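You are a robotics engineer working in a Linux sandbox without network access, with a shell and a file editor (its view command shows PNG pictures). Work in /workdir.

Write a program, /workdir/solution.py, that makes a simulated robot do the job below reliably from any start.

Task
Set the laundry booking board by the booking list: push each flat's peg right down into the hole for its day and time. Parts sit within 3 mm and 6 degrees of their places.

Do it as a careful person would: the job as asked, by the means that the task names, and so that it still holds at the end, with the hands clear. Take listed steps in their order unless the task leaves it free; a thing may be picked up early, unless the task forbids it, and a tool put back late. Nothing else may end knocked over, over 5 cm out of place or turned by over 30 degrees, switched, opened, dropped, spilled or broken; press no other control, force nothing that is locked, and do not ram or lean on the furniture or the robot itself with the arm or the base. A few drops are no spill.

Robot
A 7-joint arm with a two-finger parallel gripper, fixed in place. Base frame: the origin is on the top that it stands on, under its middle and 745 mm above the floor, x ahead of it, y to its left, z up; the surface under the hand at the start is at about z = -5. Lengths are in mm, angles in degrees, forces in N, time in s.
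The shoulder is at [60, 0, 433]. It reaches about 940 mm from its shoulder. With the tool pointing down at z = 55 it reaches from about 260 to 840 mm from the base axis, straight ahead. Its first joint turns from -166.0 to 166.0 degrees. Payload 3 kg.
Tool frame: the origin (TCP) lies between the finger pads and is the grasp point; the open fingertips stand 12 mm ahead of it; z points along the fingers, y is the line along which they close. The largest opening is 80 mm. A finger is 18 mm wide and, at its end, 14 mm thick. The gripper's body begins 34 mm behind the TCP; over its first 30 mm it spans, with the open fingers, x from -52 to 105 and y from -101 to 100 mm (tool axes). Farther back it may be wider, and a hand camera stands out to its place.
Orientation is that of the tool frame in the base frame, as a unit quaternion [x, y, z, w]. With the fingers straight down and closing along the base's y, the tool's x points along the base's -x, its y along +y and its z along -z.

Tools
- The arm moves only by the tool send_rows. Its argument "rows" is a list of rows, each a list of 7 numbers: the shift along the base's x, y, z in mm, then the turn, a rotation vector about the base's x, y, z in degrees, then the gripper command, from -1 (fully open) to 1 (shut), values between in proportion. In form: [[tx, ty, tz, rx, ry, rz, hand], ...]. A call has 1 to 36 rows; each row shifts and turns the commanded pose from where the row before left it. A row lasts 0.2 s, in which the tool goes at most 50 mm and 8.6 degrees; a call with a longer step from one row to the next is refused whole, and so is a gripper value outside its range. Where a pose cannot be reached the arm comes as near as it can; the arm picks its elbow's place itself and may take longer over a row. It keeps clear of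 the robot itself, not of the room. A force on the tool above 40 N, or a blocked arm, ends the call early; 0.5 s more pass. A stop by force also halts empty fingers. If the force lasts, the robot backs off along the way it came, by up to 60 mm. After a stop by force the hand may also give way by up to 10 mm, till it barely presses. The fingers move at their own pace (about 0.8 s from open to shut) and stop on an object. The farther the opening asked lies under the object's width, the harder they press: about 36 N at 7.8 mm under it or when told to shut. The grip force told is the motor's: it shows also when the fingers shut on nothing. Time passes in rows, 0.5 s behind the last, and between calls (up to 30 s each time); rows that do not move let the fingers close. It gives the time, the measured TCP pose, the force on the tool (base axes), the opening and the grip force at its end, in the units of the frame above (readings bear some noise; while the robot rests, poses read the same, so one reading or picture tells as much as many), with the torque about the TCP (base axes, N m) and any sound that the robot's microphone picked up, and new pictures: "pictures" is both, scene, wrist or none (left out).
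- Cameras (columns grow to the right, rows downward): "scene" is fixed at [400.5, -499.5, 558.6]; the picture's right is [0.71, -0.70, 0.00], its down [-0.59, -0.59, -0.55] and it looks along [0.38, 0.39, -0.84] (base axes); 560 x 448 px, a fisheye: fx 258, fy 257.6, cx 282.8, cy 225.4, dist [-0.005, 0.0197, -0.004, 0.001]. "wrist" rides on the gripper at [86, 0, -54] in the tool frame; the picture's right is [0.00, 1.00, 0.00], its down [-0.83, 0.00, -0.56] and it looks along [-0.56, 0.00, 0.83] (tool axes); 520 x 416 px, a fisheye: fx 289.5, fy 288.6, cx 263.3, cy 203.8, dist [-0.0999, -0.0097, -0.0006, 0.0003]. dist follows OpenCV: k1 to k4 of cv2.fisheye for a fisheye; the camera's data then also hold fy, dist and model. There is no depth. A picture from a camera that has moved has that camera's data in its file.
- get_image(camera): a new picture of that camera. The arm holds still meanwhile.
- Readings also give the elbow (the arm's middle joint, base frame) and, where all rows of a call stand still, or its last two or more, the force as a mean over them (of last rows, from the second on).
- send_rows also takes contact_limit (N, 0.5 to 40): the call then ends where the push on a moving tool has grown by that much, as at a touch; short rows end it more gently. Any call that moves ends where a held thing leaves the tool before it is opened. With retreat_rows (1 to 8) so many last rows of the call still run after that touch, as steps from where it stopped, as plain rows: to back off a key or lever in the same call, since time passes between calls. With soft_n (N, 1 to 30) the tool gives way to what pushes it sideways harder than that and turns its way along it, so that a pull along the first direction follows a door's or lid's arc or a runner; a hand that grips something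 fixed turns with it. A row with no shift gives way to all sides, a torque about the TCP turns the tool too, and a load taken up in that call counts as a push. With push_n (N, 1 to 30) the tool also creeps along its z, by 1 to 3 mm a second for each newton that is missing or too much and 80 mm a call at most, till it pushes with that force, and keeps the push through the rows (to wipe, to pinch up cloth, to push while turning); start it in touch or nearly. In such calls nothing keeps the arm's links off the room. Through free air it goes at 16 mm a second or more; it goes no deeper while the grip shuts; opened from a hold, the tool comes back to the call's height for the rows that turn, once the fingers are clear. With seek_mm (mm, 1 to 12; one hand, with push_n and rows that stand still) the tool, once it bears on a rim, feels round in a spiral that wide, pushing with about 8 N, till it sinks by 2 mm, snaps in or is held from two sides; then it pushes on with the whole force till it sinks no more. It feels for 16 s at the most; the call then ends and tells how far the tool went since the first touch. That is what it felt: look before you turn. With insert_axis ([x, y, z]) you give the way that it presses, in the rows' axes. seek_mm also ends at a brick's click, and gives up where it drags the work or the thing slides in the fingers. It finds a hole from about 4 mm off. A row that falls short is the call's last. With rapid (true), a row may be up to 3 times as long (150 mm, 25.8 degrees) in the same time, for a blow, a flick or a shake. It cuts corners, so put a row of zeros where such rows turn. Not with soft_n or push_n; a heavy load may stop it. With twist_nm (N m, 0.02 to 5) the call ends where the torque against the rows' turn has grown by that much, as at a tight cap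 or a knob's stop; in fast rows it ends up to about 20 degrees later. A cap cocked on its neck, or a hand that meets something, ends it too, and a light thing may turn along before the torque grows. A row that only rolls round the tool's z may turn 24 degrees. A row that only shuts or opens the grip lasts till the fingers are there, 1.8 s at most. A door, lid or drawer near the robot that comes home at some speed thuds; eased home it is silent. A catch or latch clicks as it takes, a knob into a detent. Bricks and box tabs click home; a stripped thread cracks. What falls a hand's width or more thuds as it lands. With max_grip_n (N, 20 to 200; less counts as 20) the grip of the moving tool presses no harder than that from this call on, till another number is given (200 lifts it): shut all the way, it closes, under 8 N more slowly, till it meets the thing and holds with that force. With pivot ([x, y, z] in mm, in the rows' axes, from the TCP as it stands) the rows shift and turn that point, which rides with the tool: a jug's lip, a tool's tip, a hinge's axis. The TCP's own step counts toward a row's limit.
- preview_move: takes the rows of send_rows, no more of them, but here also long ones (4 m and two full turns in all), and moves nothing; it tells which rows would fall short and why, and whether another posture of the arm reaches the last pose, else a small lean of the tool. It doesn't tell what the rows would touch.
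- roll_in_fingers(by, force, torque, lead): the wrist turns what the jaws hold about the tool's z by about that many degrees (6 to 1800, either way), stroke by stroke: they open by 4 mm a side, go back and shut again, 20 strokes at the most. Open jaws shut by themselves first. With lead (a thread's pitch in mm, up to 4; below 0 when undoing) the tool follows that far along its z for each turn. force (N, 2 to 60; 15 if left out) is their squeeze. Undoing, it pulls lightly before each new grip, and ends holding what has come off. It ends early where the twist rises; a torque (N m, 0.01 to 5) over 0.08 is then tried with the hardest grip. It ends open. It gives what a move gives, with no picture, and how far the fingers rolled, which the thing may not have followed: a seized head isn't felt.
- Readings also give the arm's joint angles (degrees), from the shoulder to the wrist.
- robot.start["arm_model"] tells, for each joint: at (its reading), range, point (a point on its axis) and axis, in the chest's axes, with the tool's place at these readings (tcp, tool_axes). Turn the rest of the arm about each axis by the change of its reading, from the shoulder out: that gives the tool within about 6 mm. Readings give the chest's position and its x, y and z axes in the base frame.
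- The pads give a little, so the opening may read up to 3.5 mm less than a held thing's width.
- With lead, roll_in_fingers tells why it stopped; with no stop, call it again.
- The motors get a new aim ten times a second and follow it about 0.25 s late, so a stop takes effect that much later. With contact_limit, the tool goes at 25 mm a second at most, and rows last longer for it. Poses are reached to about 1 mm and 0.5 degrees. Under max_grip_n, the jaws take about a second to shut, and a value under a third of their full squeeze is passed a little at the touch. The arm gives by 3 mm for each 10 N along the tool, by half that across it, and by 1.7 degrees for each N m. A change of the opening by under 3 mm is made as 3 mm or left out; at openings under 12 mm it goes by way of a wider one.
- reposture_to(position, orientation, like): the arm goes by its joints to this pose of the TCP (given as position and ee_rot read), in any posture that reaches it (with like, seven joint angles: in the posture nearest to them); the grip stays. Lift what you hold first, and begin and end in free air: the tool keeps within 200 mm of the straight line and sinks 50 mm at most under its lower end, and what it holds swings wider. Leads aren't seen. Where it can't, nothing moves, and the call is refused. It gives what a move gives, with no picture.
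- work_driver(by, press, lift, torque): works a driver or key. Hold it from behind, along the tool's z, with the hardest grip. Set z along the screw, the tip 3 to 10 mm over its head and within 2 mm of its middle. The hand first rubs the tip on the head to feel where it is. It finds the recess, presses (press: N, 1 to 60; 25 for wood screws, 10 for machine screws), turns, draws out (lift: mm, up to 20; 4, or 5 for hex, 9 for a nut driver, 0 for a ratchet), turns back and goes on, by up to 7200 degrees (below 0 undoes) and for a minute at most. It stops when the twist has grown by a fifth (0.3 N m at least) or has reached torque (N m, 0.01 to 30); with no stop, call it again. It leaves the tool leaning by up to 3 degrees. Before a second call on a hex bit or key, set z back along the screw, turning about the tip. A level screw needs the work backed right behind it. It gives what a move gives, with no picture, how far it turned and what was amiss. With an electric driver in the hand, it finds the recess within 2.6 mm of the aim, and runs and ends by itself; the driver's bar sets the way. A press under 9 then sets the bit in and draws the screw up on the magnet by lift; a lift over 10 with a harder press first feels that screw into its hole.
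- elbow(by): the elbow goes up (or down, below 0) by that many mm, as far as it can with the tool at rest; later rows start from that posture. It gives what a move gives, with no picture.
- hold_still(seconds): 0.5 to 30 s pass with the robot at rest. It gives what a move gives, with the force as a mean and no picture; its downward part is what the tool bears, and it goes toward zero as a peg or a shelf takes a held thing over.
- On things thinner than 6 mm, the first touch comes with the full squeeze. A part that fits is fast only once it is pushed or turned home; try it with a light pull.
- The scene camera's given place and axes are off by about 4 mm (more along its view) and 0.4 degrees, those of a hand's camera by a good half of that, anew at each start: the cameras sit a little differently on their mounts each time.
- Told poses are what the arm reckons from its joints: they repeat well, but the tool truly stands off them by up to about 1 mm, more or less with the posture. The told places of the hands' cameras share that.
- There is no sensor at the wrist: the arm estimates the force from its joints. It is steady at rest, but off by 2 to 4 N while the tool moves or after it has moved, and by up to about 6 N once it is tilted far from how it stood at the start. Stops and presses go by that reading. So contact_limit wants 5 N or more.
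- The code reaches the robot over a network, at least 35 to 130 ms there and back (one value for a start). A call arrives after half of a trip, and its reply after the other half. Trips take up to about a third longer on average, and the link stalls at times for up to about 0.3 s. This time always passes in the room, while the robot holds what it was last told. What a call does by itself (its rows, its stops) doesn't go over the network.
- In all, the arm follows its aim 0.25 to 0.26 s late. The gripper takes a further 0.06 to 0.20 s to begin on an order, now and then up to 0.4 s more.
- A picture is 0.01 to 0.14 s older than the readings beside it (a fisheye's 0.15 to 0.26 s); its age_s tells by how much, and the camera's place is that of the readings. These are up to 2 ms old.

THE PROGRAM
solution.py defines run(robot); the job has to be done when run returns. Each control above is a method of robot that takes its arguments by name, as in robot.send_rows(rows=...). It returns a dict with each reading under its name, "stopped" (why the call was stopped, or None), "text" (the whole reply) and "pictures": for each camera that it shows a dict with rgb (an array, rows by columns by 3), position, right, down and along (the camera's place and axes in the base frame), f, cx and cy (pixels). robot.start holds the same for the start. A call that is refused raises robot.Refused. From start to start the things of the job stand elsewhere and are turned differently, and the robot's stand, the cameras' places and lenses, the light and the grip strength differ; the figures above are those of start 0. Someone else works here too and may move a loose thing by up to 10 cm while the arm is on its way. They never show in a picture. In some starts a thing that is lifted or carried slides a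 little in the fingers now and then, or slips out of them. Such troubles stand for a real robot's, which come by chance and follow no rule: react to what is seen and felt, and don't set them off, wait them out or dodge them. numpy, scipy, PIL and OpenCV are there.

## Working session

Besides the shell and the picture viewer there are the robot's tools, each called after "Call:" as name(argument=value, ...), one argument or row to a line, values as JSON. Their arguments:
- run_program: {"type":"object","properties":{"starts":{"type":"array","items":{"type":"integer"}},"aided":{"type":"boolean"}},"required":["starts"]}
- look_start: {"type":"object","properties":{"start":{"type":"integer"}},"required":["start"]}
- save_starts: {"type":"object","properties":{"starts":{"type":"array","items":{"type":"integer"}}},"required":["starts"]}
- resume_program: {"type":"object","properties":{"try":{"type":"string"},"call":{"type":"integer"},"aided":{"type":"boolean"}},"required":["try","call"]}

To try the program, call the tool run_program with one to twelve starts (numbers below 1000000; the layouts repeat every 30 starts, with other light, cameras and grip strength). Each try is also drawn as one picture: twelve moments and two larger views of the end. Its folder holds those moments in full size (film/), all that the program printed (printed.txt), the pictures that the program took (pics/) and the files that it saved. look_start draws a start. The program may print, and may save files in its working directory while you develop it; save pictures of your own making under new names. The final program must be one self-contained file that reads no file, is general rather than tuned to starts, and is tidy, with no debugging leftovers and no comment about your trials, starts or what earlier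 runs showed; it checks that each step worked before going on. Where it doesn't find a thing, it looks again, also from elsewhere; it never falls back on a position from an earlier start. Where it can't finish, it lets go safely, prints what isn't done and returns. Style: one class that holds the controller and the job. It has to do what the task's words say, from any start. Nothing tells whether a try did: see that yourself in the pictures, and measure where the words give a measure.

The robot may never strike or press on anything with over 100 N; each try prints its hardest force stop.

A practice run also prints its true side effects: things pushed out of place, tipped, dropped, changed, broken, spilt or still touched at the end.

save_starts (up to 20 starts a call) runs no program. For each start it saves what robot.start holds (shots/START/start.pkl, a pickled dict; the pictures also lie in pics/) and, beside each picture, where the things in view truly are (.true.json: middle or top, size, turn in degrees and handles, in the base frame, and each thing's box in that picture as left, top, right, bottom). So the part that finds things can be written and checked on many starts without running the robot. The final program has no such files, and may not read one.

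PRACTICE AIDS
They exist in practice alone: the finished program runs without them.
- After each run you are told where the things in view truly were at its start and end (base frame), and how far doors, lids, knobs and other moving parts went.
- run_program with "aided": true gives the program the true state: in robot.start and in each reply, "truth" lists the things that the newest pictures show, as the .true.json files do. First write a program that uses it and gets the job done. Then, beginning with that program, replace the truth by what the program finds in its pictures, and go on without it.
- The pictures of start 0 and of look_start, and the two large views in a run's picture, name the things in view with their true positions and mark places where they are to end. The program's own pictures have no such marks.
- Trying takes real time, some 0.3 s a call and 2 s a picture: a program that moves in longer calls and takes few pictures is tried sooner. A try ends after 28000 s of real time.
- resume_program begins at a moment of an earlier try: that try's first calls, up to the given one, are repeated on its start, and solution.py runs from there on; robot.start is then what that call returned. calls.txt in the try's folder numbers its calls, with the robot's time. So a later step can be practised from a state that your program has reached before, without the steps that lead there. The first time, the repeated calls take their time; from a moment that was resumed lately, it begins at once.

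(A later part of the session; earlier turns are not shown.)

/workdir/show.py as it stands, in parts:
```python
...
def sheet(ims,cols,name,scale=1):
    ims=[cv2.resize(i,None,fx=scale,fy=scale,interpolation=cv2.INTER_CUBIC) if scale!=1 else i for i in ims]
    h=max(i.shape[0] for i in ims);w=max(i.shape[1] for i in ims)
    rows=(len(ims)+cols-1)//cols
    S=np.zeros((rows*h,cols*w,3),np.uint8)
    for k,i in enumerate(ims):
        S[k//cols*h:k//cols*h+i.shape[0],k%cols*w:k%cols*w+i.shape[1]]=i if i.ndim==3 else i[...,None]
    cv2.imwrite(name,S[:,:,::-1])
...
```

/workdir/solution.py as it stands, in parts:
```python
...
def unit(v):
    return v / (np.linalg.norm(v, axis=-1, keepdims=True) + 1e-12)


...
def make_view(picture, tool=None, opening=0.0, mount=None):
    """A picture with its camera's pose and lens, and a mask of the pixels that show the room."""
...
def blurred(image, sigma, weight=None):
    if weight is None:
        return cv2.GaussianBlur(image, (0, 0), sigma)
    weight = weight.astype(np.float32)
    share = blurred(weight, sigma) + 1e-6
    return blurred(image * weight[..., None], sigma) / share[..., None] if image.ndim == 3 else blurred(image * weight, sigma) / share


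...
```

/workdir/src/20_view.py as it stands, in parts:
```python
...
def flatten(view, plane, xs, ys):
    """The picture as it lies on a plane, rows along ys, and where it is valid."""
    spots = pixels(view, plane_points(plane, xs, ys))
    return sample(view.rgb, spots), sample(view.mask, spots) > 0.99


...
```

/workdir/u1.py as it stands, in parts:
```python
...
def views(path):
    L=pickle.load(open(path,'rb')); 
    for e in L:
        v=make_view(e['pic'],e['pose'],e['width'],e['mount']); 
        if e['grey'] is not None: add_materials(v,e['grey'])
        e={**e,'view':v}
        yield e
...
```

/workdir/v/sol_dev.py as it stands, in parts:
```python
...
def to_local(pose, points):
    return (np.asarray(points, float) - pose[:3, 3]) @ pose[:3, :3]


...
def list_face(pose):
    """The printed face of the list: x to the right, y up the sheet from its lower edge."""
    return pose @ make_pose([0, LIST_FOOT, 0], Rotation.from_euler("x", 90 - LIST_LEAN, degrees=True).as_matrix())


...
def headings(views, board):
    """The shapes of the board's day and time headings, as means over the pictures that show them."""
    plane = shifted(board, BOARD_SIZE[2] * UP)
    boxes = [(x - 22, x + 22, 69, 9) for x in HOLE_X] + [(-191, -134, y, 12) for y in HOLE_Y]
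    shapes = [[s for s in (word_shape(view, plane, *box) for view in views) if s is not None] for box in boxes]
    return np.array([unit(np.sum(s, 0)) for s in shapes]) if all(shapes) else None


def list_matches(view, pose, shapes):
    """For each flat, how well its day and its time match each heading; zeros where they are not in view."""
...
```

Call:
run_program(
  starts=[120,122,125,126,127,128,129,132,133],
)

```text
start 120: the program ran to its end; ended at 454 s after 309 calls; force stops 0; side effects: none; picture: runs/025_start120/film.png
truly, at the start (base frame, mm): booking board middle [466.0, -100.0, 11.0], turned 88.0 degrees; red booking peg middle [431.0, -459.0, 24.0], turned 105.0 degrees; yellow booking peg middle [555.0, 192.0, 24.0], turned 95.0 degrees; blue booking peg middle [596.0, -379.0, 16.0], turned 68.0 degrees; green booking peg middle [531.0, -506.0, 8.0], turned 11.0 degrees; white booking peg middle [451.0, 248.0, 24.0], turned 95.0 degrees; orange booking peg middle [425.0, 181.0, 24.0], turned 95.0 degrees; black booking peg middle [590.0, -474.0, 16.0], turned -66.0 degrees; pink booking peg middle [517.0, 253.0, 24.0], turned 95.0 degrees; purple booking peg middle [502.0, 131.0, 16.0], turned -95.0 degrees; brown booking peg middle [445.0, -389.0, 24.0], turned 105.0 degrees; booking list middle [225.0, -100.0, 128.0], turned 90.0 degrees; brown peg block middle [485.0, -411.0, 10.0], turned 105.0 degrees; beige peg block middle [487.0, 219.0, 10.0], turned 95.0 degrees
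truly, at the end (base frame, mm): booking board middle [466.0, -100.0, 11.0], turned 88.0 degrees; red booking peg middle [543.0, -73.0, 26.0], turned 148.0 degrees; yellow booking peg middle [429.0, -207.0, 26.0], turned 20.0 degrees; blue booking peg middle [494.0, 22.0, 26.0], turned 113.0 degrees; green booking peg middle [539.0, -165.0, 26.0], turned 159.0 degrees; white booking peg middle [441.0, 70.0, 26.0], turned 65.0 degrees; orange booking peg middle [488.0, -116.0, 26.0], turned 49.0 degrees; black booking peg middle [437.0, -22.0, 26.0], turned -101.0 degrees; pink booking peg middle [550.0, 65.0, 26.0], turned 65.0 degrees; purple booking peg middle [484.0, -208.0, 26.0], turned -130.0 degrees; brown booking peg middle [436.0, -68.0, 26.0], turned 135.0 degrees; booking list middle [225.0, -100.0, 128.0], turned 90.0 degrees; beige peg block middle [487.0, 219.0, 10.0], turned 95.0 degrees
The board is set by the list.
cpu 90.427843109 pictures 72 failures {} surveys 2 events {}

start 122: the program ran to its end; ended at 414 s after 262 calls; force stops 0; side effects: none; picture: runs/025_start122/film.png
truly, at the start (base frame, mm): booking board middle [520.0, -143.0, 11.0], turned 92.0 degrees; red booking peg middle [475.0, -482.0, 24.0], turned 90.0 degrees; yellow booking peg middle [602.0, 131.0, 24.0], turned 95.0 degrees; blue booking peg middle [573.0, -418.0, 24.0], turned 90.0 degrees; green booking peg middle [540.0, -482.0, 24.0], turned 90.0 degrees; white booking peg middle [498.0, 185.0, 24.0], turned 95.0 degrees; orange booking peg middle [472.0, 119.0, 24.0], turned 95.0 degrees; black booking peg middle [605.0, -482.0, 24.0], turned 90.0 degrees; pink booking peg middle [564.0, 191.0, 24.0], turned 95.0 degrees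; purple booking peg middle [537.0, 125.0, 24.0], turned 95.0 degrees; brown booking peg middle [448.0, -376.0, 16.0], turned 179.0 degrees; booking list middle [280.0, -178.0, 128.0], turned 89.0 degrees; brown peg block middle [540.0, -450.0, 10.0], turned 90.0 degrees
truly, at the end (base frame, mm): booking board middle [520.0, -143.0, 11.0], turned 92.0 degrees; red booking peg middle [595.0, -111.0, 26.0], turned 125.0 degrees; yellow booking peg middle [492.0, -253.0, 26.0], turned 15.0 degrees; blue booking peg middle [539.0, -21.0, 26.0], turned 125.0 degrees; green booking peg middle [598.0, -202.0, 26.0], turned 125.0 degrees; white booking peg middle [482.0, 23.0, 26.0], turned 75.0 degrees; orange booking peg middle [543.0, -159.0, 26.0], turned 66.0 degrees; black booking peg middle [486.0, -69.0, 26.0], turned -170.0 degrees; pink booking peg middle [591.0, 27.0, 26.0], turned 75.0 degrees; purple booking peg middle [546.0, -251.0, 26.0], turned 50.0 degrees; brown booking peg middle [487.0, -114.0, 26.0], turned -150.0 degrees; booking list middle [280.0, -178.0, 128.0], turned 89.0 degrees
The board is set by the list.
cpu 108.383095397 pictures 63 failures {} surveys 2 events {}

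start 125: the program ran to its end; ended at 966 s after 653 calls; force stops 0; side effects: none; picture: runs/025_start125/film.png
truly, at the start (base frame, mm): booking board middle [449.0, 219.0, 11.0], turned 137.0 degrees; red booking peg middle [641.0, -38.0, 24.0], turned 126.0 degrees; yellow booking peg middle [319.0, 439.0, 8.0], turned -136.0 degrees; blue booking peg middle [683.0, 71.0, 24.0], turned 126.0 degrees; green booking peg middle [694.0, 0.0, 24.0], turned 126.0 degrees; white booking peg middle [165.0, 472.0, 24.0], turned 133.0 degrees; orange booking peg middle [254.0, 326.0, 16.0], turned 148.0 degrees; black booking peg middle [796.0, 89.0, 8.0], turned -41.0 degrees; pink booking peg middle [213.0, 517.0, 24.0], turned 133.0 degrees; purple booking peg middle [233.0, 448.0, 24.0], turned 133.0 degrees; brown booking peg middle [630.0, 33.0, 24.0], turned 126.0 degrees; booking list middle [304.0, 22.0, 128.0], turned 136.0 degrees; brown peg block middle [675.0, 26.0, 10.0], turned 126.0 degrees
truly, at the end (base frame, mm): booking board middle [449.0, 219.0, 11.0], turned 137.0 degrees; red booking peg middle [478.0, 295.0, 26.0], turned 176.0 degrees; yellow booking peg middle [506.0, 122.0, 26.0], turned 71.0 degrees; blue booking peg middle [374.0, 319.0, 26.0], turned 175.0 degrees; green booking peg middle [546.0, 232.0, 26.0], turned 156.0 degrees; white booking peg middle [304.0, 310.0, 26.0], turned 130.0 degrees; orange booking peg middle [475.0, 225.0, 26.0], turned 55.0 degrees; black booking peg middle [371.0, 247.0, 26.0], turned -65.0 degrees; pink booking peg middle [377.0, 389.0, 26.0], turned 127.0 degrees; purple booking peg middle [543.0, 162.0, 26.0], turned 94.0 degrees; brown booking peg middle [405.0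, 216.0, 26.0], turned 131.0 degrees; booking list middle [304.0, 22.0, 128.0], turned 136.0 degrees
The board is set by the list.
cpu 242.992513595 pictures 142 failures {'white': 4} surveys 6 events {'send:stopped in row 4: the held thi': 1, 'repo:the held thing left the tool; ': 2}

start 126: the program ran to its end; ended at 101 s after 80 calls; force stops 0; side effects: none; picture: runs/025_start126/film.png
truly, at the start (base frame, mm): booking board middle [417.0, 276.0, 11.0], turned 135.0 degrees; red booking peg middle [615.0, -16.0, 24.0], turned 136.0 degrees; yellow booking peg middle [329.0, 545.0, 8.0], turned 136.0 degrees; blue booking peg middle [575.0, 108.0, 16.0], turned 175.0 degrees; green booking peg middle [660.0, 31.0, 24.0], turned 136.0 degrees; white booking peg middle [100.0, 441.0, 16.0], turned 66.0 degrees; orange booking peg middle [182.0, 419.0, 24.0], turned 135.0 degrees; black booking peg middle [705.0, 78.0, 24.0], turned 136.0 degrees; pink booking peg middle [166.0, 553.0, 16.0], turned 2.0 degrees; purple booking peg middle [228.0, 465.0, 24.0], turned 135.0 degrees; beige peg block middle [205.0, 488.0, 10.0], turned 135.0 degrees
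truly, at the end (base frame, mm): booking board middle [417.0, 276.0, 11.0], turned 135.0 degrees; red booking peg middle [615.0, -16.0, 24.0], turned 136.0 degrees; yellow booking peg middle [329.0, 545.0, 8.0], turned 136.0 degrees; blue booking peg middle [575.0, 108.0, 16.0], turned 175.0 degrees; green booking peg middle [660.0, 31.0, 24.0], turned 136.0 degrees; white booking peg middle [100.0, 441.0, 16.0], turned 66.0 degrees; orange booking peg middle [182.0, 419.0, 24.0], turned 135.0 degrees; black booking peg middle [705.0, 78.0, 24.0], turned 136.0 degrees; pink booking peg middle [166.0, 553.0, 16.0], turned 2.0 degrees; purple booking peg middle [228.0, 465.0, 24.0], turned 135.0 degrees; booking list middle [300.0, 101.0, 128.0], turned 135.0 degrees; brown peg block middle [637.0, 53.0, 10.0], turned 136.0 degrees; beige peg block middle [205.0, 488.0, 10.0], turned 135.0 degrees
Stopped: the list could not be read
Not done: these pegs are not in their holes: red, yellow, blue, green, white, orange, black, pink, purple, brown
cpu 14.66738446 pictures 14 failures {} surveys 0 events {}

start 127: the program ran to its end; ended at 721 s after 491 calls; force stops 0; side effects: none; picture: runs/025_start127/film.png
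truly, at the start (base frame, mm): booking board middle [478.0, -96.0, 11.0], turned 92.0 degrees; red booking peg middle [410.0, -460.0, 24.0], turned 84.0 degrees; yellow booking peg middle [654.0, 192.0, 16.0], turned -174.0 degrees; blue booking peg middle [508.0, -341.0, 8.0], turned 170.0 degrees; green booking peg middle [474.0, -467.0, 24.0], turned 84.0 degrees; white booking peg middle [306.0, 261.0, 16.0], turned -67.0 degrees; orange booking peg middle [417.0, 198.0, 24.0], turned 85.0 degrees; black booking peg middle [593.0, -457.0, 16.0], turned -150.0 degrees; pink booking peg middle [520.0, 253.0, 24.0], turned 85.0 degrees; purple booking peg middle [482.0, 192.0, 24.0], turned 85.0 degrees; brown booking peg middle [449.0, -400.0, 24.0], turned 84.0 degrees; beige peg block middle [485.0, 224.0, 10.0], turned 85.0 degrees; booking list middle [236.0, -68.0, 128.0], turned 89.0 degrees
truly, at the end (base frame, mm): booking board middle [478.0, -96.0, 11.0], turned 92.0 degrees; red booking peg middle [553.0, -63.0, 26.0], turned 124.0 degrees; yellow booking peg middle [451.0, -206.0, 26.0], turned 1.0 degrees; blue booking peg middle [496.0, 26.0, 26.0], turned -87.0 degrees; green booking peg middle [557.0, -155.0, 26.0], turned 114.0 degrees; white booking peg middle [440.0, 70.0, 26.0], turned 179.0 degrees; orange booking peg middle [501.0, -111.0, 26.0], turned 40.0 degrees; black booking peg middle [444.0, -22.0, 26.0], turned -45.0 degrees; pink booking peg middle [548.0, 75.0, 26.0], turned 59.0 degrees; purple booking peg middle [504.0, -203.0, 26.0], turned 75.0 degrees; brown booking peg middle [445.0, -67.0, 26.0], turned 99.0 degrees; booking list middle [236.0, -68.0, 128.0], turned 89.0 degrees
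The board is set by the list.
cpu 150.643123746 pictures 109 failures {'yellow': 1, 'white': 1} surveys 4 events {'repo:the held thing left the tool; ': 1}

start 128: the program ran to its end; ended at 587 s after 381 calls; force stops 0; side effects: none; picture: runs/025_start128/film.png
truly, at the start (base frame, mm): booking board middle [522.0, 152.0, 11.0], turned 138.0 degrees; red booking peg middle [727.0, -155.0, 16.0], turned -18.0 degrees; yellow booking peg middle [430.0, 401.0, 16.0], turned 11.0 degrees; blue booking peg middle [736.0, 4.0, 24.0], turned 135.0 degrees; green booking peg middle [758.0, -65.0, 24.0], turned 135.0 degrees; white booking peg middle [236.0, 360.0, 24.0], turned 132.0 degrees; orange booking peg middle [255.0, 291.0, 24.0], turned 132.0 degrees; black booking peg middle [852.0, -7.0, 16.0], turned 94.0 degrees; pink booking peg middle [286.0, 404.0, 24.0], turned 132.0 degrees; purple booking peg middle [303.0, 334.0, 24.0], turned 132.0 degrees; brown booking peg middle [689.0, -43.0, 24.0], turned 135.0 degrees; beige peg block middle [282.0, 358.0, 10.0], turned 132.0 degrees
truly, at the end (base frame, mm): booking board middle [522.0, 152.0, 11.0], turned 138.0 degrees; red booking peg middle [551.0, 227.0, 26.0], turned 13.0 degrees; yellow booking peg middle [581.0, 55.0, 26.0], turned -70.0 degrees; blue booking peg middle [447.0, 249.0, 26.0], turned 162.0 degrees; green booking peg middle [619.0, 167.0, 26.0], turned 155.0 degrees; white booking peg middle [376.0, 241.0, 26.0], turned 125.0 degrees; orange booking peg middle [549.0, 157.0, 26.0], turned 82.0 degrees; black booking peg middle [445.0, 179.0, 26.0], turned 107.0 degrees; pink booking peg middle [449.0, 321.0, 26.0], turned 91.0 degrees; purple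 booking peg middle [617.0, 95.0, 26.0], turned 92.0 degrees; brown booking peg middle [479.0, 148.0, 26.0], turned -144.0 degrees; booking list middle [354.0, -28.0, 128.0], turned 134.0 degrees
The board is set by the list.
cpu 129.36809342 pictures 91 failures {'blue': 1, 'white': 1, 'brown': 1} surveys 4 events {'send:stopped in row 4: the held thi': 2}

start 129: the program ran to its end; ended at 592 s after 426 calls; force stops 0; side effects: none; picture: runs/025_start129/film.png
truly, at the start (base frame, mm): booking board middle [331.0, 408.0, 16.0], turned -91.0 degrees; red booking peg middle [359.0, 766.0, 29.0], turned -85.0 degrees; yellow booking peg middle [245.0, 132.0, 29.0], turned -90.0 degrees; blue booking peg middle [267.0, 693.0, 29.0], turned -85.0 degrees; green booking peg middle [294.0, 760.0, 29.0], turned -85.0 degrees; white booking peg middle [486.0, 48.0, 21.0], turned -65.0 degrees; orange booking peg middle [375.0, 132.0, 29.0], turned -90.0 degrees; black booking peg middle [229.0, 754.0, 29.0], turned -85.0 degrees; pink booking peg middle [337.0, -43.0, 21.0], turned -9.0 degrees; purple booking peg middle [311.0, 174.0, 21.0], turned -56.0 degrees; brown booking peg middle [416.0, 705.0, 21.0], turned 134.0 degrees; beige peg block middle [310.0, 100.0, 15.0], turned -90.0 degrees; booking list middle [566.0, 427.0, 133.0], turned -89.0 degrees
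truly, at the end (base frame, mm): booking board middle [331.0, 408.0, 16.0], turned -91.0 degrees; red booking peg middle [255.0, 379.0, 31.0], turned -59.0 degrees; yellow booking peg middle [364.0, 515.0, 31.0], turned 65.0 degrees; blue booking peg middle [308.0, 286.0, 31.0], turned -115.0 degrees; green booking peg middle [256.0, 471.0, 31.0], turned -150.0 degrees; white booking peg middle [361.0, 240.0, 31.0], turned 73.0 degrees; orange booking peg middle [309.0, 424.0, 31.0], turned -45.0 degrees; black booking peg middle [362.0, 332.0, 31.0], turned -115.0 degrees; pink booking peg middle [254.0, 241.0, 31.0], turned -165.0 degrees; purple booking peg middle [311.0, 516.0, 31.0], turned 24.0 degrees; brown booking peg middle [363.0, 377.0, 31.0], turned 45.0 degrees; booking list middle [566.0, 427.0, 133.0], turned -89.0 degrees
The board is set by the list.
cpu 99.456353214 pictures 84 failures {} surveys 2 events {}

start 132: the program ran to its end; ended at 552 s after 395 calls; force stops 0; side effects: none; picture: runs/025_start132/film.png
truly, at the start (base frame, mm): booking board middle [465.0, 270.0, 11.0], turned 139.0 degrees; red booking peg middle [635.0, -21.0, 16.0], turned 53.0 degrees; yellow booking peg middle [409.0, 590.0, 16.0], turned -39.0 degrees; blue booking peg middle [692.0, 252.0, 16.0], turned 4.0 degrees; green booking peg middle [723.0, 41.0, 24.0], turned 135.0 degrees; white booking peg middle [227.0, 479.0, 24.0], turned 133.0 degrees; orange booking peg middle [247.0, 411.0, 24.0], turned 133.0 degrees; black booking peg middle [771.0, 144.0, 16.0], turned -134.0 degrees; pink booking peg middle [290.0, 607.0, 16.0], turned 135.0 degrees; purple booking peg middle [294.0, 455.0, 24.0], turned 133.0 degrees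; brown booking peg middle [632.0, 99.0, 16.0], turned -16.0 degrees; beige peg block middle [273.0, 478.0, 10.0], turned 133.0 degrees; booking list middle [308.0, 96.0, 128.0], turned 135.0 degrees
truly, at the end (base frame, mm): booking board middle [465.0, 270.0, 11.0], turned 139.0 degrees; red booking peg middle [493.0, 347.0, 26.0], turned 88.0 degrees; yellow booking peg middle [525.0, 175.0, 26.0], turned -11.0 degrees; blue booking peg middle [388.0, 367.0, 26.0], turned 59.0 degrees; green booking peg middle [562.0, 287.0, 26.0], turned 150.0 degrees; white booking peg middle [318.0, 357.0, 26.0], turned 108.0 degrees; orange booking peg middle [492.0, 276.0, 26.0], turned 98.0 degrees; black booking peg middle [387.0, 296.0, 26.0], turned -39.0 degrees; pink booking peg middle [389.0, 438.0, 26.0], turned 100.0 degrees; purple booking peg middle [561.0, 215.0, 26.0], turned 98.0 degrees; brown booking peg middle [422.0, 266.0, 26.0], turned -12.0 degrees; booking list middle [308.0, 96.0, 128.0], turned 135.0 degrees
The board is set by the list.
cpu 87.190868526 pictures 83 failures {} surveys 2 events {}

start 133: the program ran to its end; ended at 636 s after 427 calls; force stops 0; side effects: none; picture: runs/025_start133/film.png
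truly, at the start (base frame, mm): booking board middle [478.0, 190.0, 11.0], turned 134.0 degrees; red booking peg middle [676.0, -61.0, 24.0], turned 128.0 degrees; yellow booking peg middle [358.0, 429.0, 24.0], turned 133.0 degrees; blue booking peg middle [713.0, 50.0, 24.0], turned 128.0 degrees; green booking peg middle [727.0, -21.0, 24.0], turned 128.0 degrees; white booking peg middle [171.0, 493.0, 16.0], turned 147.0 degrees; orange booking peg middle [161.0, 288.0, 16.0], turned -165.0 degrees; black booking peg middle [778.0, 20.0, 24.0], turned 128.0 degrees; pink booking peg middle [291.0, 453.0, 24.0], turned 133.0 degrees; purple booking peg middle [311.0, 384.0, 24.0], turned 133.0 degrees; brown booking peg middle [661.0, 9.0, 24.0], turned 128.0 degrees; beige peg block middle [289.0, 407.0, 10.0], turned 133.0 degrees; booking list middle [375.0, -38.0, 128.0], turned 135.0 degrees
truly, at the end (base frame, mm): booking board middle [478.0, 190.0, 11.0], turned 134.0 degrees; red booking peg middle [512.0, 264.0, 26.0], turned 164.0 degrees; yellow booking peg middle [531.0, 90.0, 26.0], turned 53.0 degrees; blue booking peg middle [409.0, 292.0, 26.0], turned 168.0 degrees; green booking peg middle [576.0, 199.0, 26.0], turned 158.0 degrees; white booking peg middle [338.0, 288.0, 26.0], turned -13.0 degrees; orange booking peg middle [505.0, 194.0, 26.0], turned -55.0 degrees; black booking peg middle [402.0, 222.0, 26.0], turned 155.0 degrees; pink booking peg middle [416.0, 363.0, 26.0], turned 113.0 degrees; purple booking peg middle [570.0, 127.0, 26.0], turned 83.0 degrees; brown booking peg middle [434.0, 188.0, 26.0], turned 129.0 degrees; beige peg block middle [289.0, 407.0, 10.0], turned 133.0 degrees; booking list middle [375.0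, -38.0, 128.0], turned 135.0 degrees; brown peg block middle [707.0, 5.0, 10.0], turned 128.0 degrees
The board is set by the list.
cpu 114.928562036 pictures 93 failures {'orange': 1} surveys 3 events {'send:stopped in row 4: the held thi': 1}
```

```bash
cd /workdir && cat runs/025_start126/log.txt | cut -c1-200; cat show.py; cat u1.py; python show.py runs/025_start126/log.pkl "[0,1,2,3,4,5,6,7,8,9,10,11]" 4
```

```text
10s p1 find_board -> view  cpu7
28s p2 find_list -> view  cpu2
58s p6 calibrate -> [4: view] z -5.5 mount [ 84.1   3.7 -55.4] cpu3
import sys,pickle,cv2,numpy as np
def sheet(ims,cols,name,scale=1):
    ims=[cv2.resize(i,None,fx=scale,fy=scale,interpolation=cv2.INTER_CUBIC) if scale!=1 else i for i in ims]
    h=max(i.shape[0] for i in ims);w=max(i.shape[1] for i in ims)
    rows=(len(ims)+cols-1)//cols
    S=np.zeros((rows*h,cols*w,3),np.uint8)
    for k,i in enumerate(ims):
        S[k//cols*h:k//cols*h+i.shape[0],k%cols*w:k%cols*w+i.shape[1]]=i if i.ndim==3 else i[...,None]
    cv2.imwrite(name,S[:,:,::-1])
if __name__=='__main__':
    L=pickle.load(open(sys.argv[1],'rb'))
    idx=eval(sys.argv[2]) if len(sys.argv)>2 else range(len(L))
    cols=int(sys.argv[3]) if len(sys.argv)>3 else 3
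    ims=[]
    for i in idx:
        im=L[i]['pic']['rgb'].copy(); cv2.putText(im,f"{i} {L[i].get('tag','')}",(5,20),0,0.6,(255,255,0),2); ims.append(im)
    sheet(ims,cols,'v/s.png',float(sys.argv[4]) if len(sys.argv)>4 else 1)
import sys,pickle,cv2,numpy as np
from solution import *
from show import sheet
def views(path):
    L=pickle.load(open(path,'rb')); 
    for e in L:
        v=make_view(e['pic'],e['pose'],e['width'],e['mount']); 
        if e['grey'] is not None: add_materials(v,e['grey'])
        e={**e,'view':v}
        yield e
def own_of(v): return SimpleNamespace(**{**vars(v),'pose':np.linalg.inv(v.tool)@v.pose})
def crop(v,pegs,half=30,size=300,cols=((0,255,0),(255,0,255),(0,255,255))):
    c=pegs[0].place-8*pegs[0].axis; u=pixels(v,c); r=half*290/np.linalg.norm(v.pose[:3,3]-c); k=size/(2*r)
    M=np.array([[k,0,size/2-k*u[0]],[0,k,size/2-k*u[1]]]); im=cv2.warpAffine(np.uint8(v.rgb),M,(size,size),flags=cv2.INTER_CUBIC)
    for p,col in zip(pegs,cols):
        for q in pixels(v,peg_outline(p,v.pose[:3,3],0)[0])@M[:,:2].T+M[:,2]:
            cv2.circle(im,tuple(map(int,np.round(q))),1,col,-1)
    return im
if __name__=='__main__':
    ims=[]
    for i,e in enumerate(views(sys.argv[1])):
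        if e['load'] is not None and 'pick' in e['tag']:
            im=crop(own_of(e['view']),[e['load']]); cv2.putText(im,str(i),(2,14),0,.5,(255,255,255)); ims.append(im)
    sheet(ims[:20],5,'v/s.png')
```

View /workdir/v/s.png

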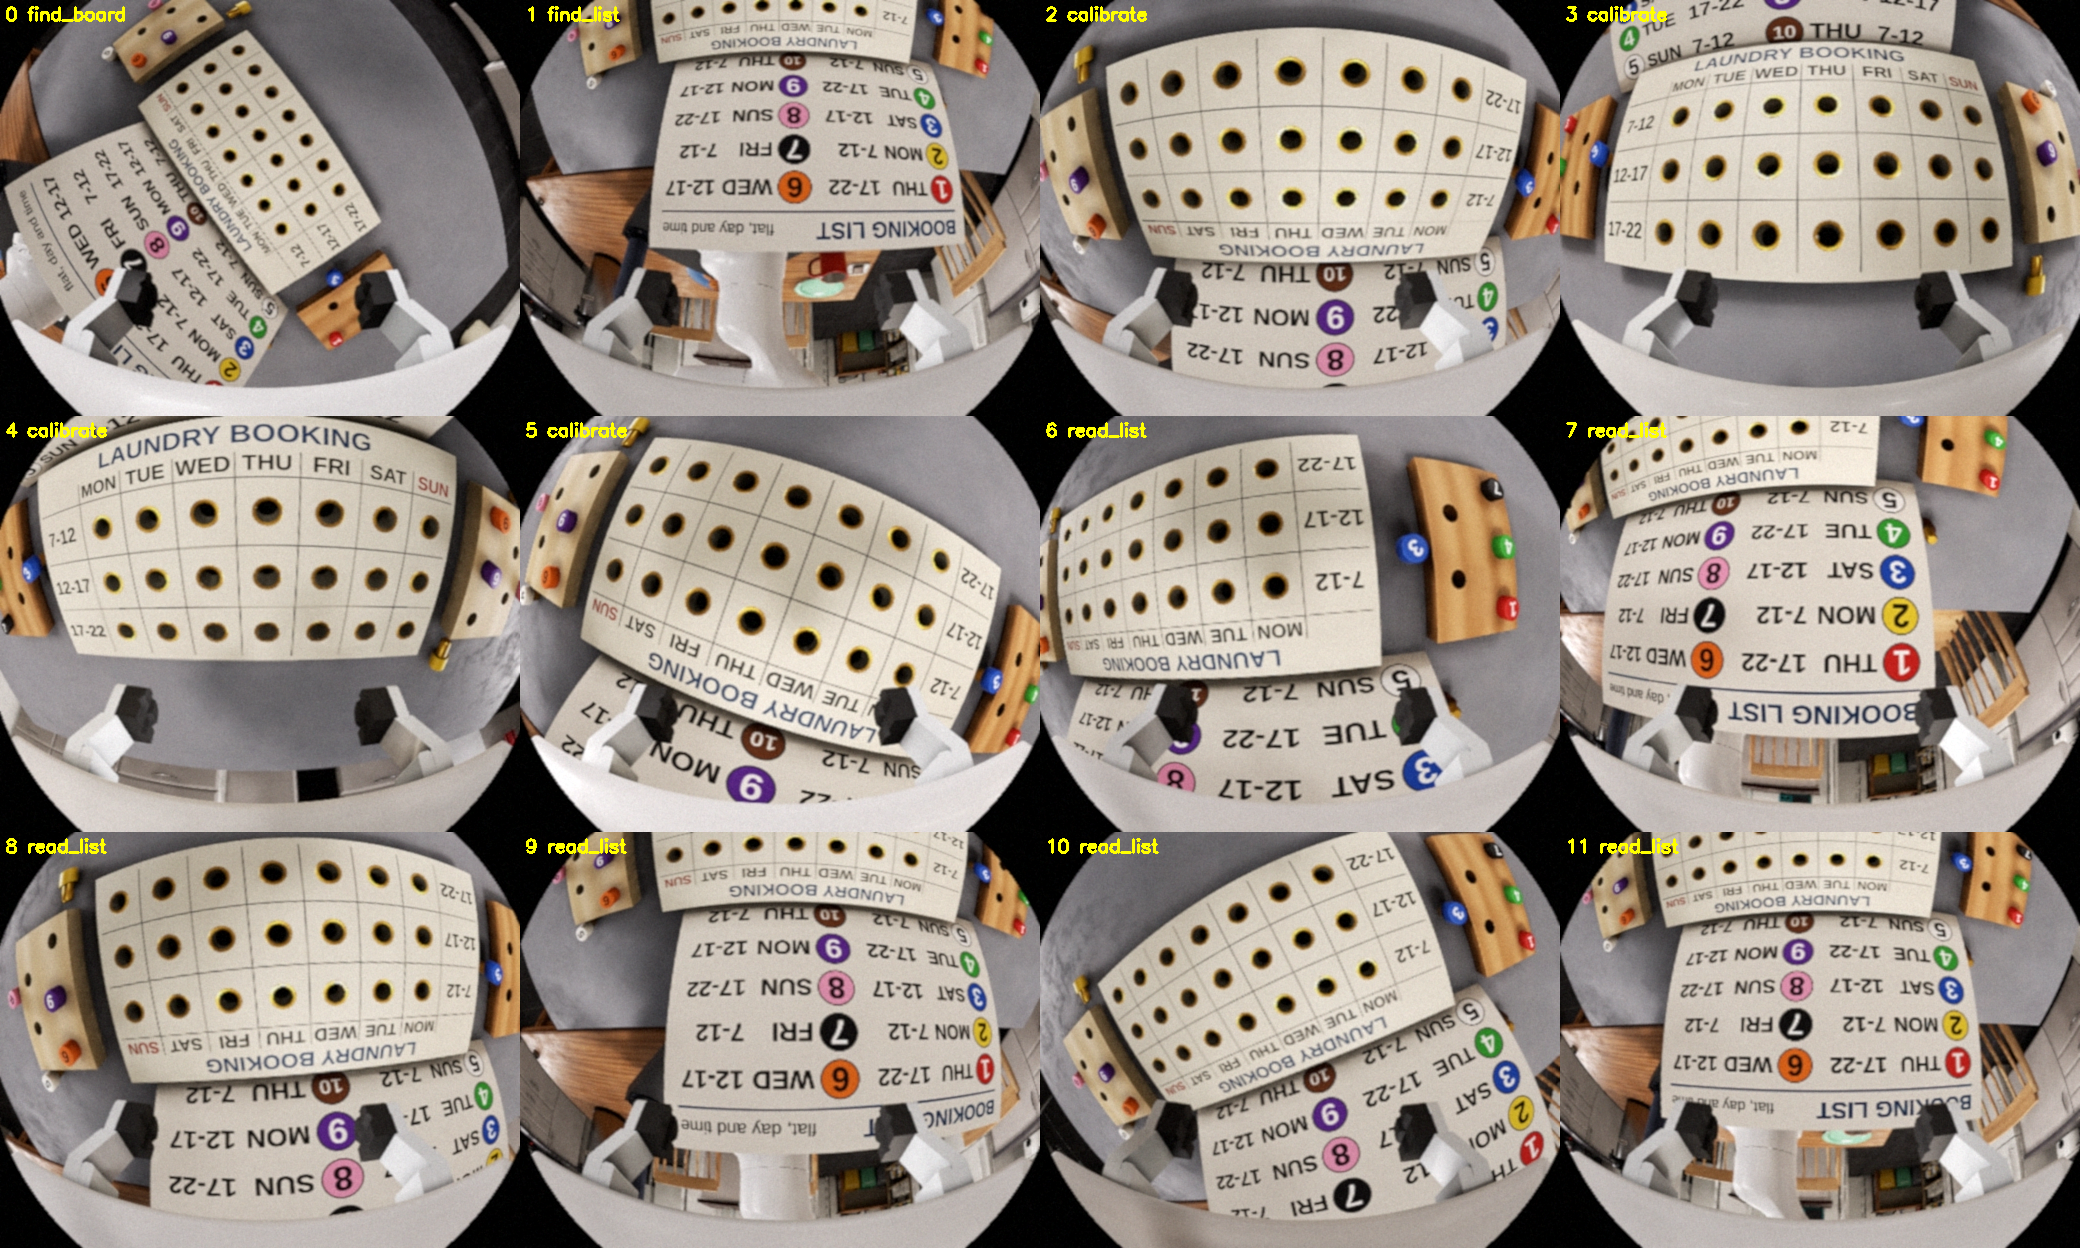

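```bash
cd /workdir && cat > u12.py <<'EOF'
from u1 import *
np.set_printoptions(precision=2, suppress=True, linewidth=200)
L=list(views(sys.argv[1]))[:14]
e=L[-1]; board,lst,mount=e['board'],e['list'],e['mount']
V=[x['view'] for x in L]
for v in V: v.pose=v.tool@mount
print('list in board', to_local(board,lst[:3,3]))
shapes=headings(V[2:6],board)
truth=[11,0,16,5,18,7,12,20,1,9]
for i,v in enumerate(V):
    m=list_matches(v,lst,shapes)
    d,t=m[:,:7],m[:,7:]
    print(i,L[i]['tag'][-9:],' '.join(f"{d[k,h//3]:.2f}/{d[k,h//3]-np.delete(d[k],h//3).max():+.2f}" if d[k].any() else '    -     ' for k,h in enumerate(truth)))
    print(' '*11,' '.join(f"{t[k,h%3]:.2f}/{t[k,h%3]-np.delete(t[k],h%3).max():+.2f}" if t[k].any() else '    -     ' for k,h in enumerate(truth)))
face=list_face(lst)
ims=[np.uint8(flatten(V[i],face,np.arange(-210,210,0.8),np.arange(110,0,-0.8))[0]) for i in (1,2,3,7,9,11)]
sheet(ims,2,'v/s.png')
EOF
python u12.py runs/025_start126/log.pkl
```

```text
list in board [-40.57 206.39   0.  ]
0 ind_board     -      0.93/+0.59 0.71/+0.65 0.91/+0.61 -0.23/-0.41 0.98/+0.80 0.87/+0.69 0.87/+0.40 0.93/+0.63 0.03/-0.32
                -          -      0.98/+0.25 0.95/+0.18 0.14/+0.21 0.97/+0.25 0.93/+0.70 0.94/+0.17 0.96/+0.22 0.10/+0.17
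1 find_list 0.85/+0.46 0.92/+0.61 0.76/+0.71 0.94/+0.64 -0.09/-0.33 0.95/+0.76 0.85/+0.66 0.84/+0.40 0.93/+0.64 0.84/+0.46
            0.97/+0.23 0.94/+0.70 0.98/+0.26 0.97/+0.19 0.14/+0.08 0.98/+0.29 0.90/+0.65 0.93/+0.17 0.97/+0.25 0.12/+0.06
2 calibrate     -          -          -          -          -          -          -          -      0.91/+0.60 0.81/+0.35
                -          -          -          -          -          -          -          -          -          -     
3 calibrate     -          -          -          -      -0.07/-0.23     -          -          -          -      0.22/+0.02
                -          -          -          -      0.22/+0.25     -          -          -          -      0.19/+0.18
4 calibrate     -          -          -          -          -          -          -          -          -          -     
                -          -          -          -          -          -          -          -          -          -     
5 calibrate     -          -          -          -          -          -          -          -          -          -     
                -          -          -          -      0.83/+0.62     -          -          -          -          -     
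6 read_list     -          -          -      0.94/+0.56 0.77/+0.41     -          -          -          -          -     
                -          -          -      0.93/+0.21 0.13/+0.20     -          -          -          -      0.14/+0.12
7 read_list 0.84/+0.38 0.90/+0.66 0.75/+0.69 0.94/+0.60 0.77/+0.39 0.94/+0.74 0.89/+0.68 0.80/+0.37 0.92/+0.66 0.80/+0.43
            0.93/+0.21 0.93/+0.70 0.95/+0.29 0.89/+0.18 0.87/+0.69 0.98/+0.30 0.93/+0.71 0.92/+0.18 0.94/+0.30 0.20/+0.16
8 read_list     -          -          -      0.93/+0.60 -0.12/-0.32     -          -          -      0.88/+0.65 0.87/+0.37
                -          -          -          -          -          -          -          -          -      0.22/+0.18
9 read_list 0.83/+0.43 0.90/+0.58 0.76/+0.71 0.92/+0.63 -0.04/-0.29 0.95/+0.80 0.85/+0.63 0.81/+0.41 0.90/+0.65 0.12/-0.11
            0.95/+0.22 0.91/+0.68 0.98/+0.29 0.98/+0.23 0.12/+0.13 0.96/+0.30 0.88/+0.63 0.95/+0.21 0.97/+0.28 0.18/+0.13
10 read_list     -          -          -      0.95/+0.59 0.79/+0.38     -          -      0.80/+0.42 0.92/+0.66 0.90/+0.49
                -          -          -          -      0.83/+0.62     -          -          -      0.98/+0.27     -     
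11 read_list 0.88/+0.45 0.91/+0.57 0.78/+0.69 0.96/+0.62 -0.11/-0.28 0.96/+0.81 0.88/+0.66 0.87/+0.42 0.94/+0.63 0.16/-0.10
            0.96/+0.21 0.94/+0.68 0.96/+0.30 0.96/+0.20 0.07/+0.04 0.97/+0.28 0.96/+0.75 0.95/+0.17 0.97/+0.28 -0.05/-0.07
12 read_list     -          -          -          -          -          -          -          -          -          -     
                -          -          -          -          -          -          -          -          -          -     
13 read_list     -      0.90/+0.60 0.72/+0.65 0.95/+0.59 0.79/+0.39     -      0.88/+0.61 0.82/+0.39 0.91/+0.67 0.85/+0.44
            0.94/+0.22 0.91/+0.66 0.97/+0.30 0.95/+0.21 0.80/+0.62     -      0.93/+0.70 0.92/+0.18 0.98/+0.28 0.15/+0.10
```

View /workdir/v/s.png

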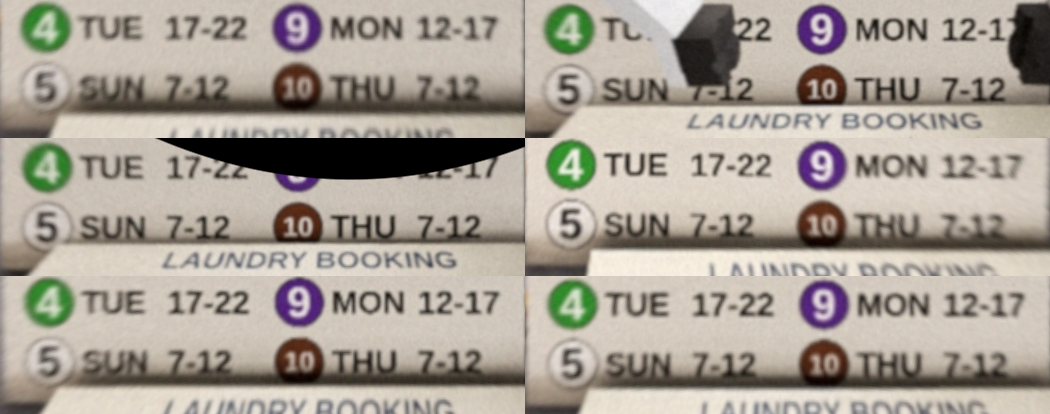

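```bash
cd /workdir && cat > u13.py <<'EOF'
from u1 import *
import solution as S, glob, os
np.set_printoptions(precision=2, suppress=True, linewidth=200)
if not os.path.exists('v/lists.pkl'):
    D=[]
    for p in sorted(glob.glob('runs/*/log.pkl')):
        L=pickle.load(open(p,'rb'))
        if 'mount' not in L[0] or 'tag' not in L[0]: continue
        K=[x for x in L if any(t in x['tag'] for t in('find_list','calibrate','read_list','find_board')) and 'survey' not in x['tag']]
        if len(K)<6 or L[-1].get('list') is None: continue
        e=L[min(len(K),len(L)-1)]
        D.append((p,e['board'],e['list'],e['mount'],[(x['tag'],x['pic'],x['pose'],x['width']) for x in K]))
    pickle.dump(D,open('v/lists.pkl','wb'))
D=pickle.load(open('v/lists.pkl','rb'))
truth=np.array([11,0,16,5,18,7,12,20,1,9])
def leads(m):
    out=[]
    for part,t in ((m[:,:7],truth//3),(m[:,7:],truth%3)):
        c=part[np.arange(10),t]; o=part.copy(); o[np.arange(10),t]=-1
        out.append((c,c-o.max(1),part.any(1),part.max(1)))
    return [np.concatenate(x) for x in zip(*out)]
def evaluate(verbose=True):
    allc=[];alll=[];wrong=[]
    for p,board,lst,mount,K in D:
        V=[make_view(pic,pose,w,mount) for _,pic,pose,w in K]
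        shapes=S.headings([v for v,k in zip(V,K) if 'calibrate' in k[0]],board)
        s=''
        for v,k in zip(V,K):
            c,l,ok,top=leads(S.list_matches(v,lst,shapes))
            wrong+=list(top[ok&(l<0)])
            if 'list' in k[0] and ok.sum()>12:
                s+=f" | {ok.sum()} {c[ok].min():.2f} {l[ok].min():+.2f}"; allc+=list(c[ok]); alll+=list(l[ok])
        if verbose: print(p[5:-8],f"y{to_local(board,lst[:3,3])[1]:.0f}",s)
    print('correct pct',np.percentile(allc,[0,1,5,50]),'lead',np.percentile(alll,[0,1,5,50]),'wrong tops',np.sort(wrong)[::-1][:6],len(wrong))
if __name__=='__main__': evaluate()
EOF
python u13.py
cat > u14.py <<'EOF'
from u13 import *
def make(hh,line,contig):
    def word_shape(view, plane, left, right, middle, half_height):
        if half_height==16: half_height=hh
        image, valid = flatten(view, plane, np.arange(left, right, 0.4), np.arange(middle + half_height, middle - half_height, -0.4))
        if not valid.all(): return None
        light = blurred(image[..., 1], 1.0)
        paper=cv2.morphologyEx(light, cv2.MORPH_CLOSE, np.ones((25, 25), np.uint8))
        if line: paper=np.minimum(paper,cv2.morphologyEx(light, cv2.MORPH_CLOSE, np.ones((1, line), np.uint8)))
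        ink = np.clip(1 - light / paper, 0, 1)
        ink = np.clip(ink / (np.percentile(ink, 95) + 1e-6), 0, 1)
        rows = np.flatnonzero((ink > 0.6).mean(1) > 0.1)
        if len(rows) < 10: return None
        if contig: rows=max(np.split(rows,np.flatnonzero(np.diff(rows)>3)+1),key=len)
        band = ink[rows[0]:rows[-1] + 1]
        ruled = (np.minimum(ink[:3].mean(0), ink[-3:].mean(0)) > 0.15).astype(np.uint8)
        columns = np.flatnonzero(((band > 0.6).sum(0) > 1) & (cv2.dilate(ruled[None], np.ones((1, 5), np.uint8))[0] == 0))
        if len(columns) < 10: return None
        shape = blurred(cv2.resize(band[:, columns[0]:columns[-1] + 1], (72, 24), interpolation=cv2.INTER_AREA), 1.2)
        return unit((shape - shape.mean()).ravel())
    return word_shape
for a in ((16,61,0),(16,45,0),(16,61,1),(13,61,0),(13,61,1),(13,45,1)):
    S.word_shape=make(*a); print(a,end=' '); evaluate(False)
EOF
python u14.py
```

```text
(16, 61, 0) Traceback (most recent call last):
  File "/workdir/u13.py", line 35, in <module>
    if __name__=='__main__': evaluate()
                             ~~~~~~~~^^
  File "/workdir/u13.py", line 29, in evaluate
    c,l,ok,top=leads(S.list_matches(v,lst,shapes))
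                     ~~~~~~~~~~~~~~^^^^^^^^^^^^^^
  File "/workdir/solution.py", line 529, in list_matches
    face, matches = list_face(pose), np.zeros((len(FLATS), len(shapes)))
                                                           ~~~^^^^^^^^
TypeError: object of type 'NoneType' has no len()
Traceback (most recent call last):
  File "/workdir/u14.py", line 23, in <module>
    S.word_shape=make(*a); print(a,end=' '); evaluate(False)
                                             ~~~~~~~~^^^^^^^
  File "/workdir/u13.py", line 29, in evaluate
    c,l,ok,top=leads(S.list_matches(v,lst,shapes))
                     ~~~~~~~~~~~~~~^^^^^^^^^^^^^^
  File "/workdir/solution.py", line 529, in list_matches
    face, matches = list_face(pose), np.zeros((len(FLATS), len(shapes)))
                                                           ~~~^^^^^^^^
TypeError: object of type 'NoneType' has no len()
```

```bash
cd /workdir && sed -i "s/        s=''/        s=''\n        if shapes is None:\n            if verbose: print(p,'no headings',[k[0] for k in K])\n            continue/" u13.py && python u13.py && python u14.py
```

```text
runs/011_start1/log.pkl no headings ['find_board', 'find_list', 'calibrate', 'calibrate', 'calibrate', 'calibrate']
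runs/012_start1/log.pkl no headings ['find_board', 'find_list', 'calibrate', 'calibrate', 'calibrate', 'calibrate']
runs/012_start18/log.pkl no headings ['find_board', 'find_list', 'calibrate', 'calibrate', 'calibrate', 'calibrate']
runs/012_start27/log.pkl no headings ['find_board', 'find_list', 'calibrate', 'calibrate', 'calibrate', 'calibrate']
013_start33 y256  | 20 0.86 +0.21
013_start34 y246  | 20 0.80 +0.22
013_start40 y252  | 20 0.92 +0.20
013_start41 y236  | 20 0.88 +0.24
013_start46 y258  | 20 0.85 +0.22
013_start55 y242  | 20 0.80 +0.24
014_start40 y251  | 20 0.92 +0.22
023_start63 y255  | 20 0.81 +0.20
023_start64 y246  | 20 0.91 +0.21
023_start70 y251  | 20 0.86 +0.21
023_start76 y258  | 20 0.89 +0.23
023_start81 y224  | 20 0.68 +0.21
023_start85 y242  | 20 0.86 +0.22
024_start101 y235  | 20 0.84 +0.20
024_start108 y245  | 20 0.92 +0.22
024_start112 y241  | 20 0.87 +0.20
024_start116 y233  | 20 0.85 +0.19
024_start117 y231  | 20 0.93 +0.21
024_start91 y242  | 20 0.79 +0.18
025_start120 y241  | 20 0.93 +0.23
025_start122 y240  | 20 0.71 +0.19
025_start125 y244  | 20 0.90 +0.20
025_start126 y206  | 20 -0.09 -0.33 | 20 0.20 +0.16 | 20 -0.04 -0.29 | 20 -0.11 -0.28 | 17 0.15 +0.10
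025_start127 y240  | 20 0.88 +0.21
025_start128 y246  | 20 0.91 +0.18
025_start129 y235  | 20 0.82 +0.22
025_start132 y234  | 20 0.85 +0.23
025_start133 y233  | 20 0.91 +0.25
correct pct [-0.11  0.12  0.81  0.95] lead [-0.33  0.04  0.21  0.54] wrong tops [0.35 0.26 0.26 0.24 0.23 0.2 ] 10
(16, 61, 0) correct pct [0.63 0.76 0.85 0.93] lead [0.12 0.14 0.17 0.56] wrong tops [] 0
(16, 45, 0) correct pct [0.03 0.15 0.44 0.94] lead [-0.34 -0.22  0.16  0.55] wrong tops [0.39 0.39 0.39 0.38 0.38 0.38] 38
(16, 61, 1) correct pct [0.63 0.76 0.85 0.93] lead [0.12 0.14 0.17 0.56] wrong tops [] 0
(13, 61, 0) correct pct [0.55 0.74 0.85 0.94] lead [0.13 0.14 0.17 0.56] wrong tops [] 0
(13, 61, 1) correct pct [0.55 0.74 0.85 0.94] lead [0.13 0.14 0.17 0.56] wrong tops [] 0
(13, 45, 1) correct pct [0.03 0.15 0.41 0.94] lead [-0.34 -0.22  0.15  0.55] wrong tops [0.39 0.39 0.39 0.39 0.38 0.38] 39
```

```bash
cd /workdir && sed -i 's/^for a in .*/for a in ((16,55,1),(16,71,1),(16,81,1),(16,101,1),(16,81,0),(14,81,1)):/' u14.py && python u14.py
```

```text
(16, 55, 1) correct pct [0.1  0.35 0.8  0.94] lead [-0.23  0.04  0.18  0.57] wrong tops [0.36 0.36 0.35 0.34 0.33 0.33] 9
(16, 71, 1) correct pct [0.79 0.81 0.87 0.95] lead [0.14 0.16 0.19 0.56] wrong tops [] 0
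(16, 81, 1) correct pct [0.78 0.8  0.87 0.96] lead [0.17 0.19 0.21 0.56] wrong tops [] 0
(16, 101, 1) correct pct [0.72 0.8  0.87 0.96] lead [0.17 0.2  0.21 0.56] wrong tops [] 0
(16, 81, 0) correct pct [0.78 0.8  0.87 0.96] lead [0.17 0.19 0.21 0.56] wrong tops [] 0
(14, 81, 1) correct pct [0.74 0.8  0.87 0.96] lead [0.17 0.19 0.21 0.56] wrong tops [] 0
```

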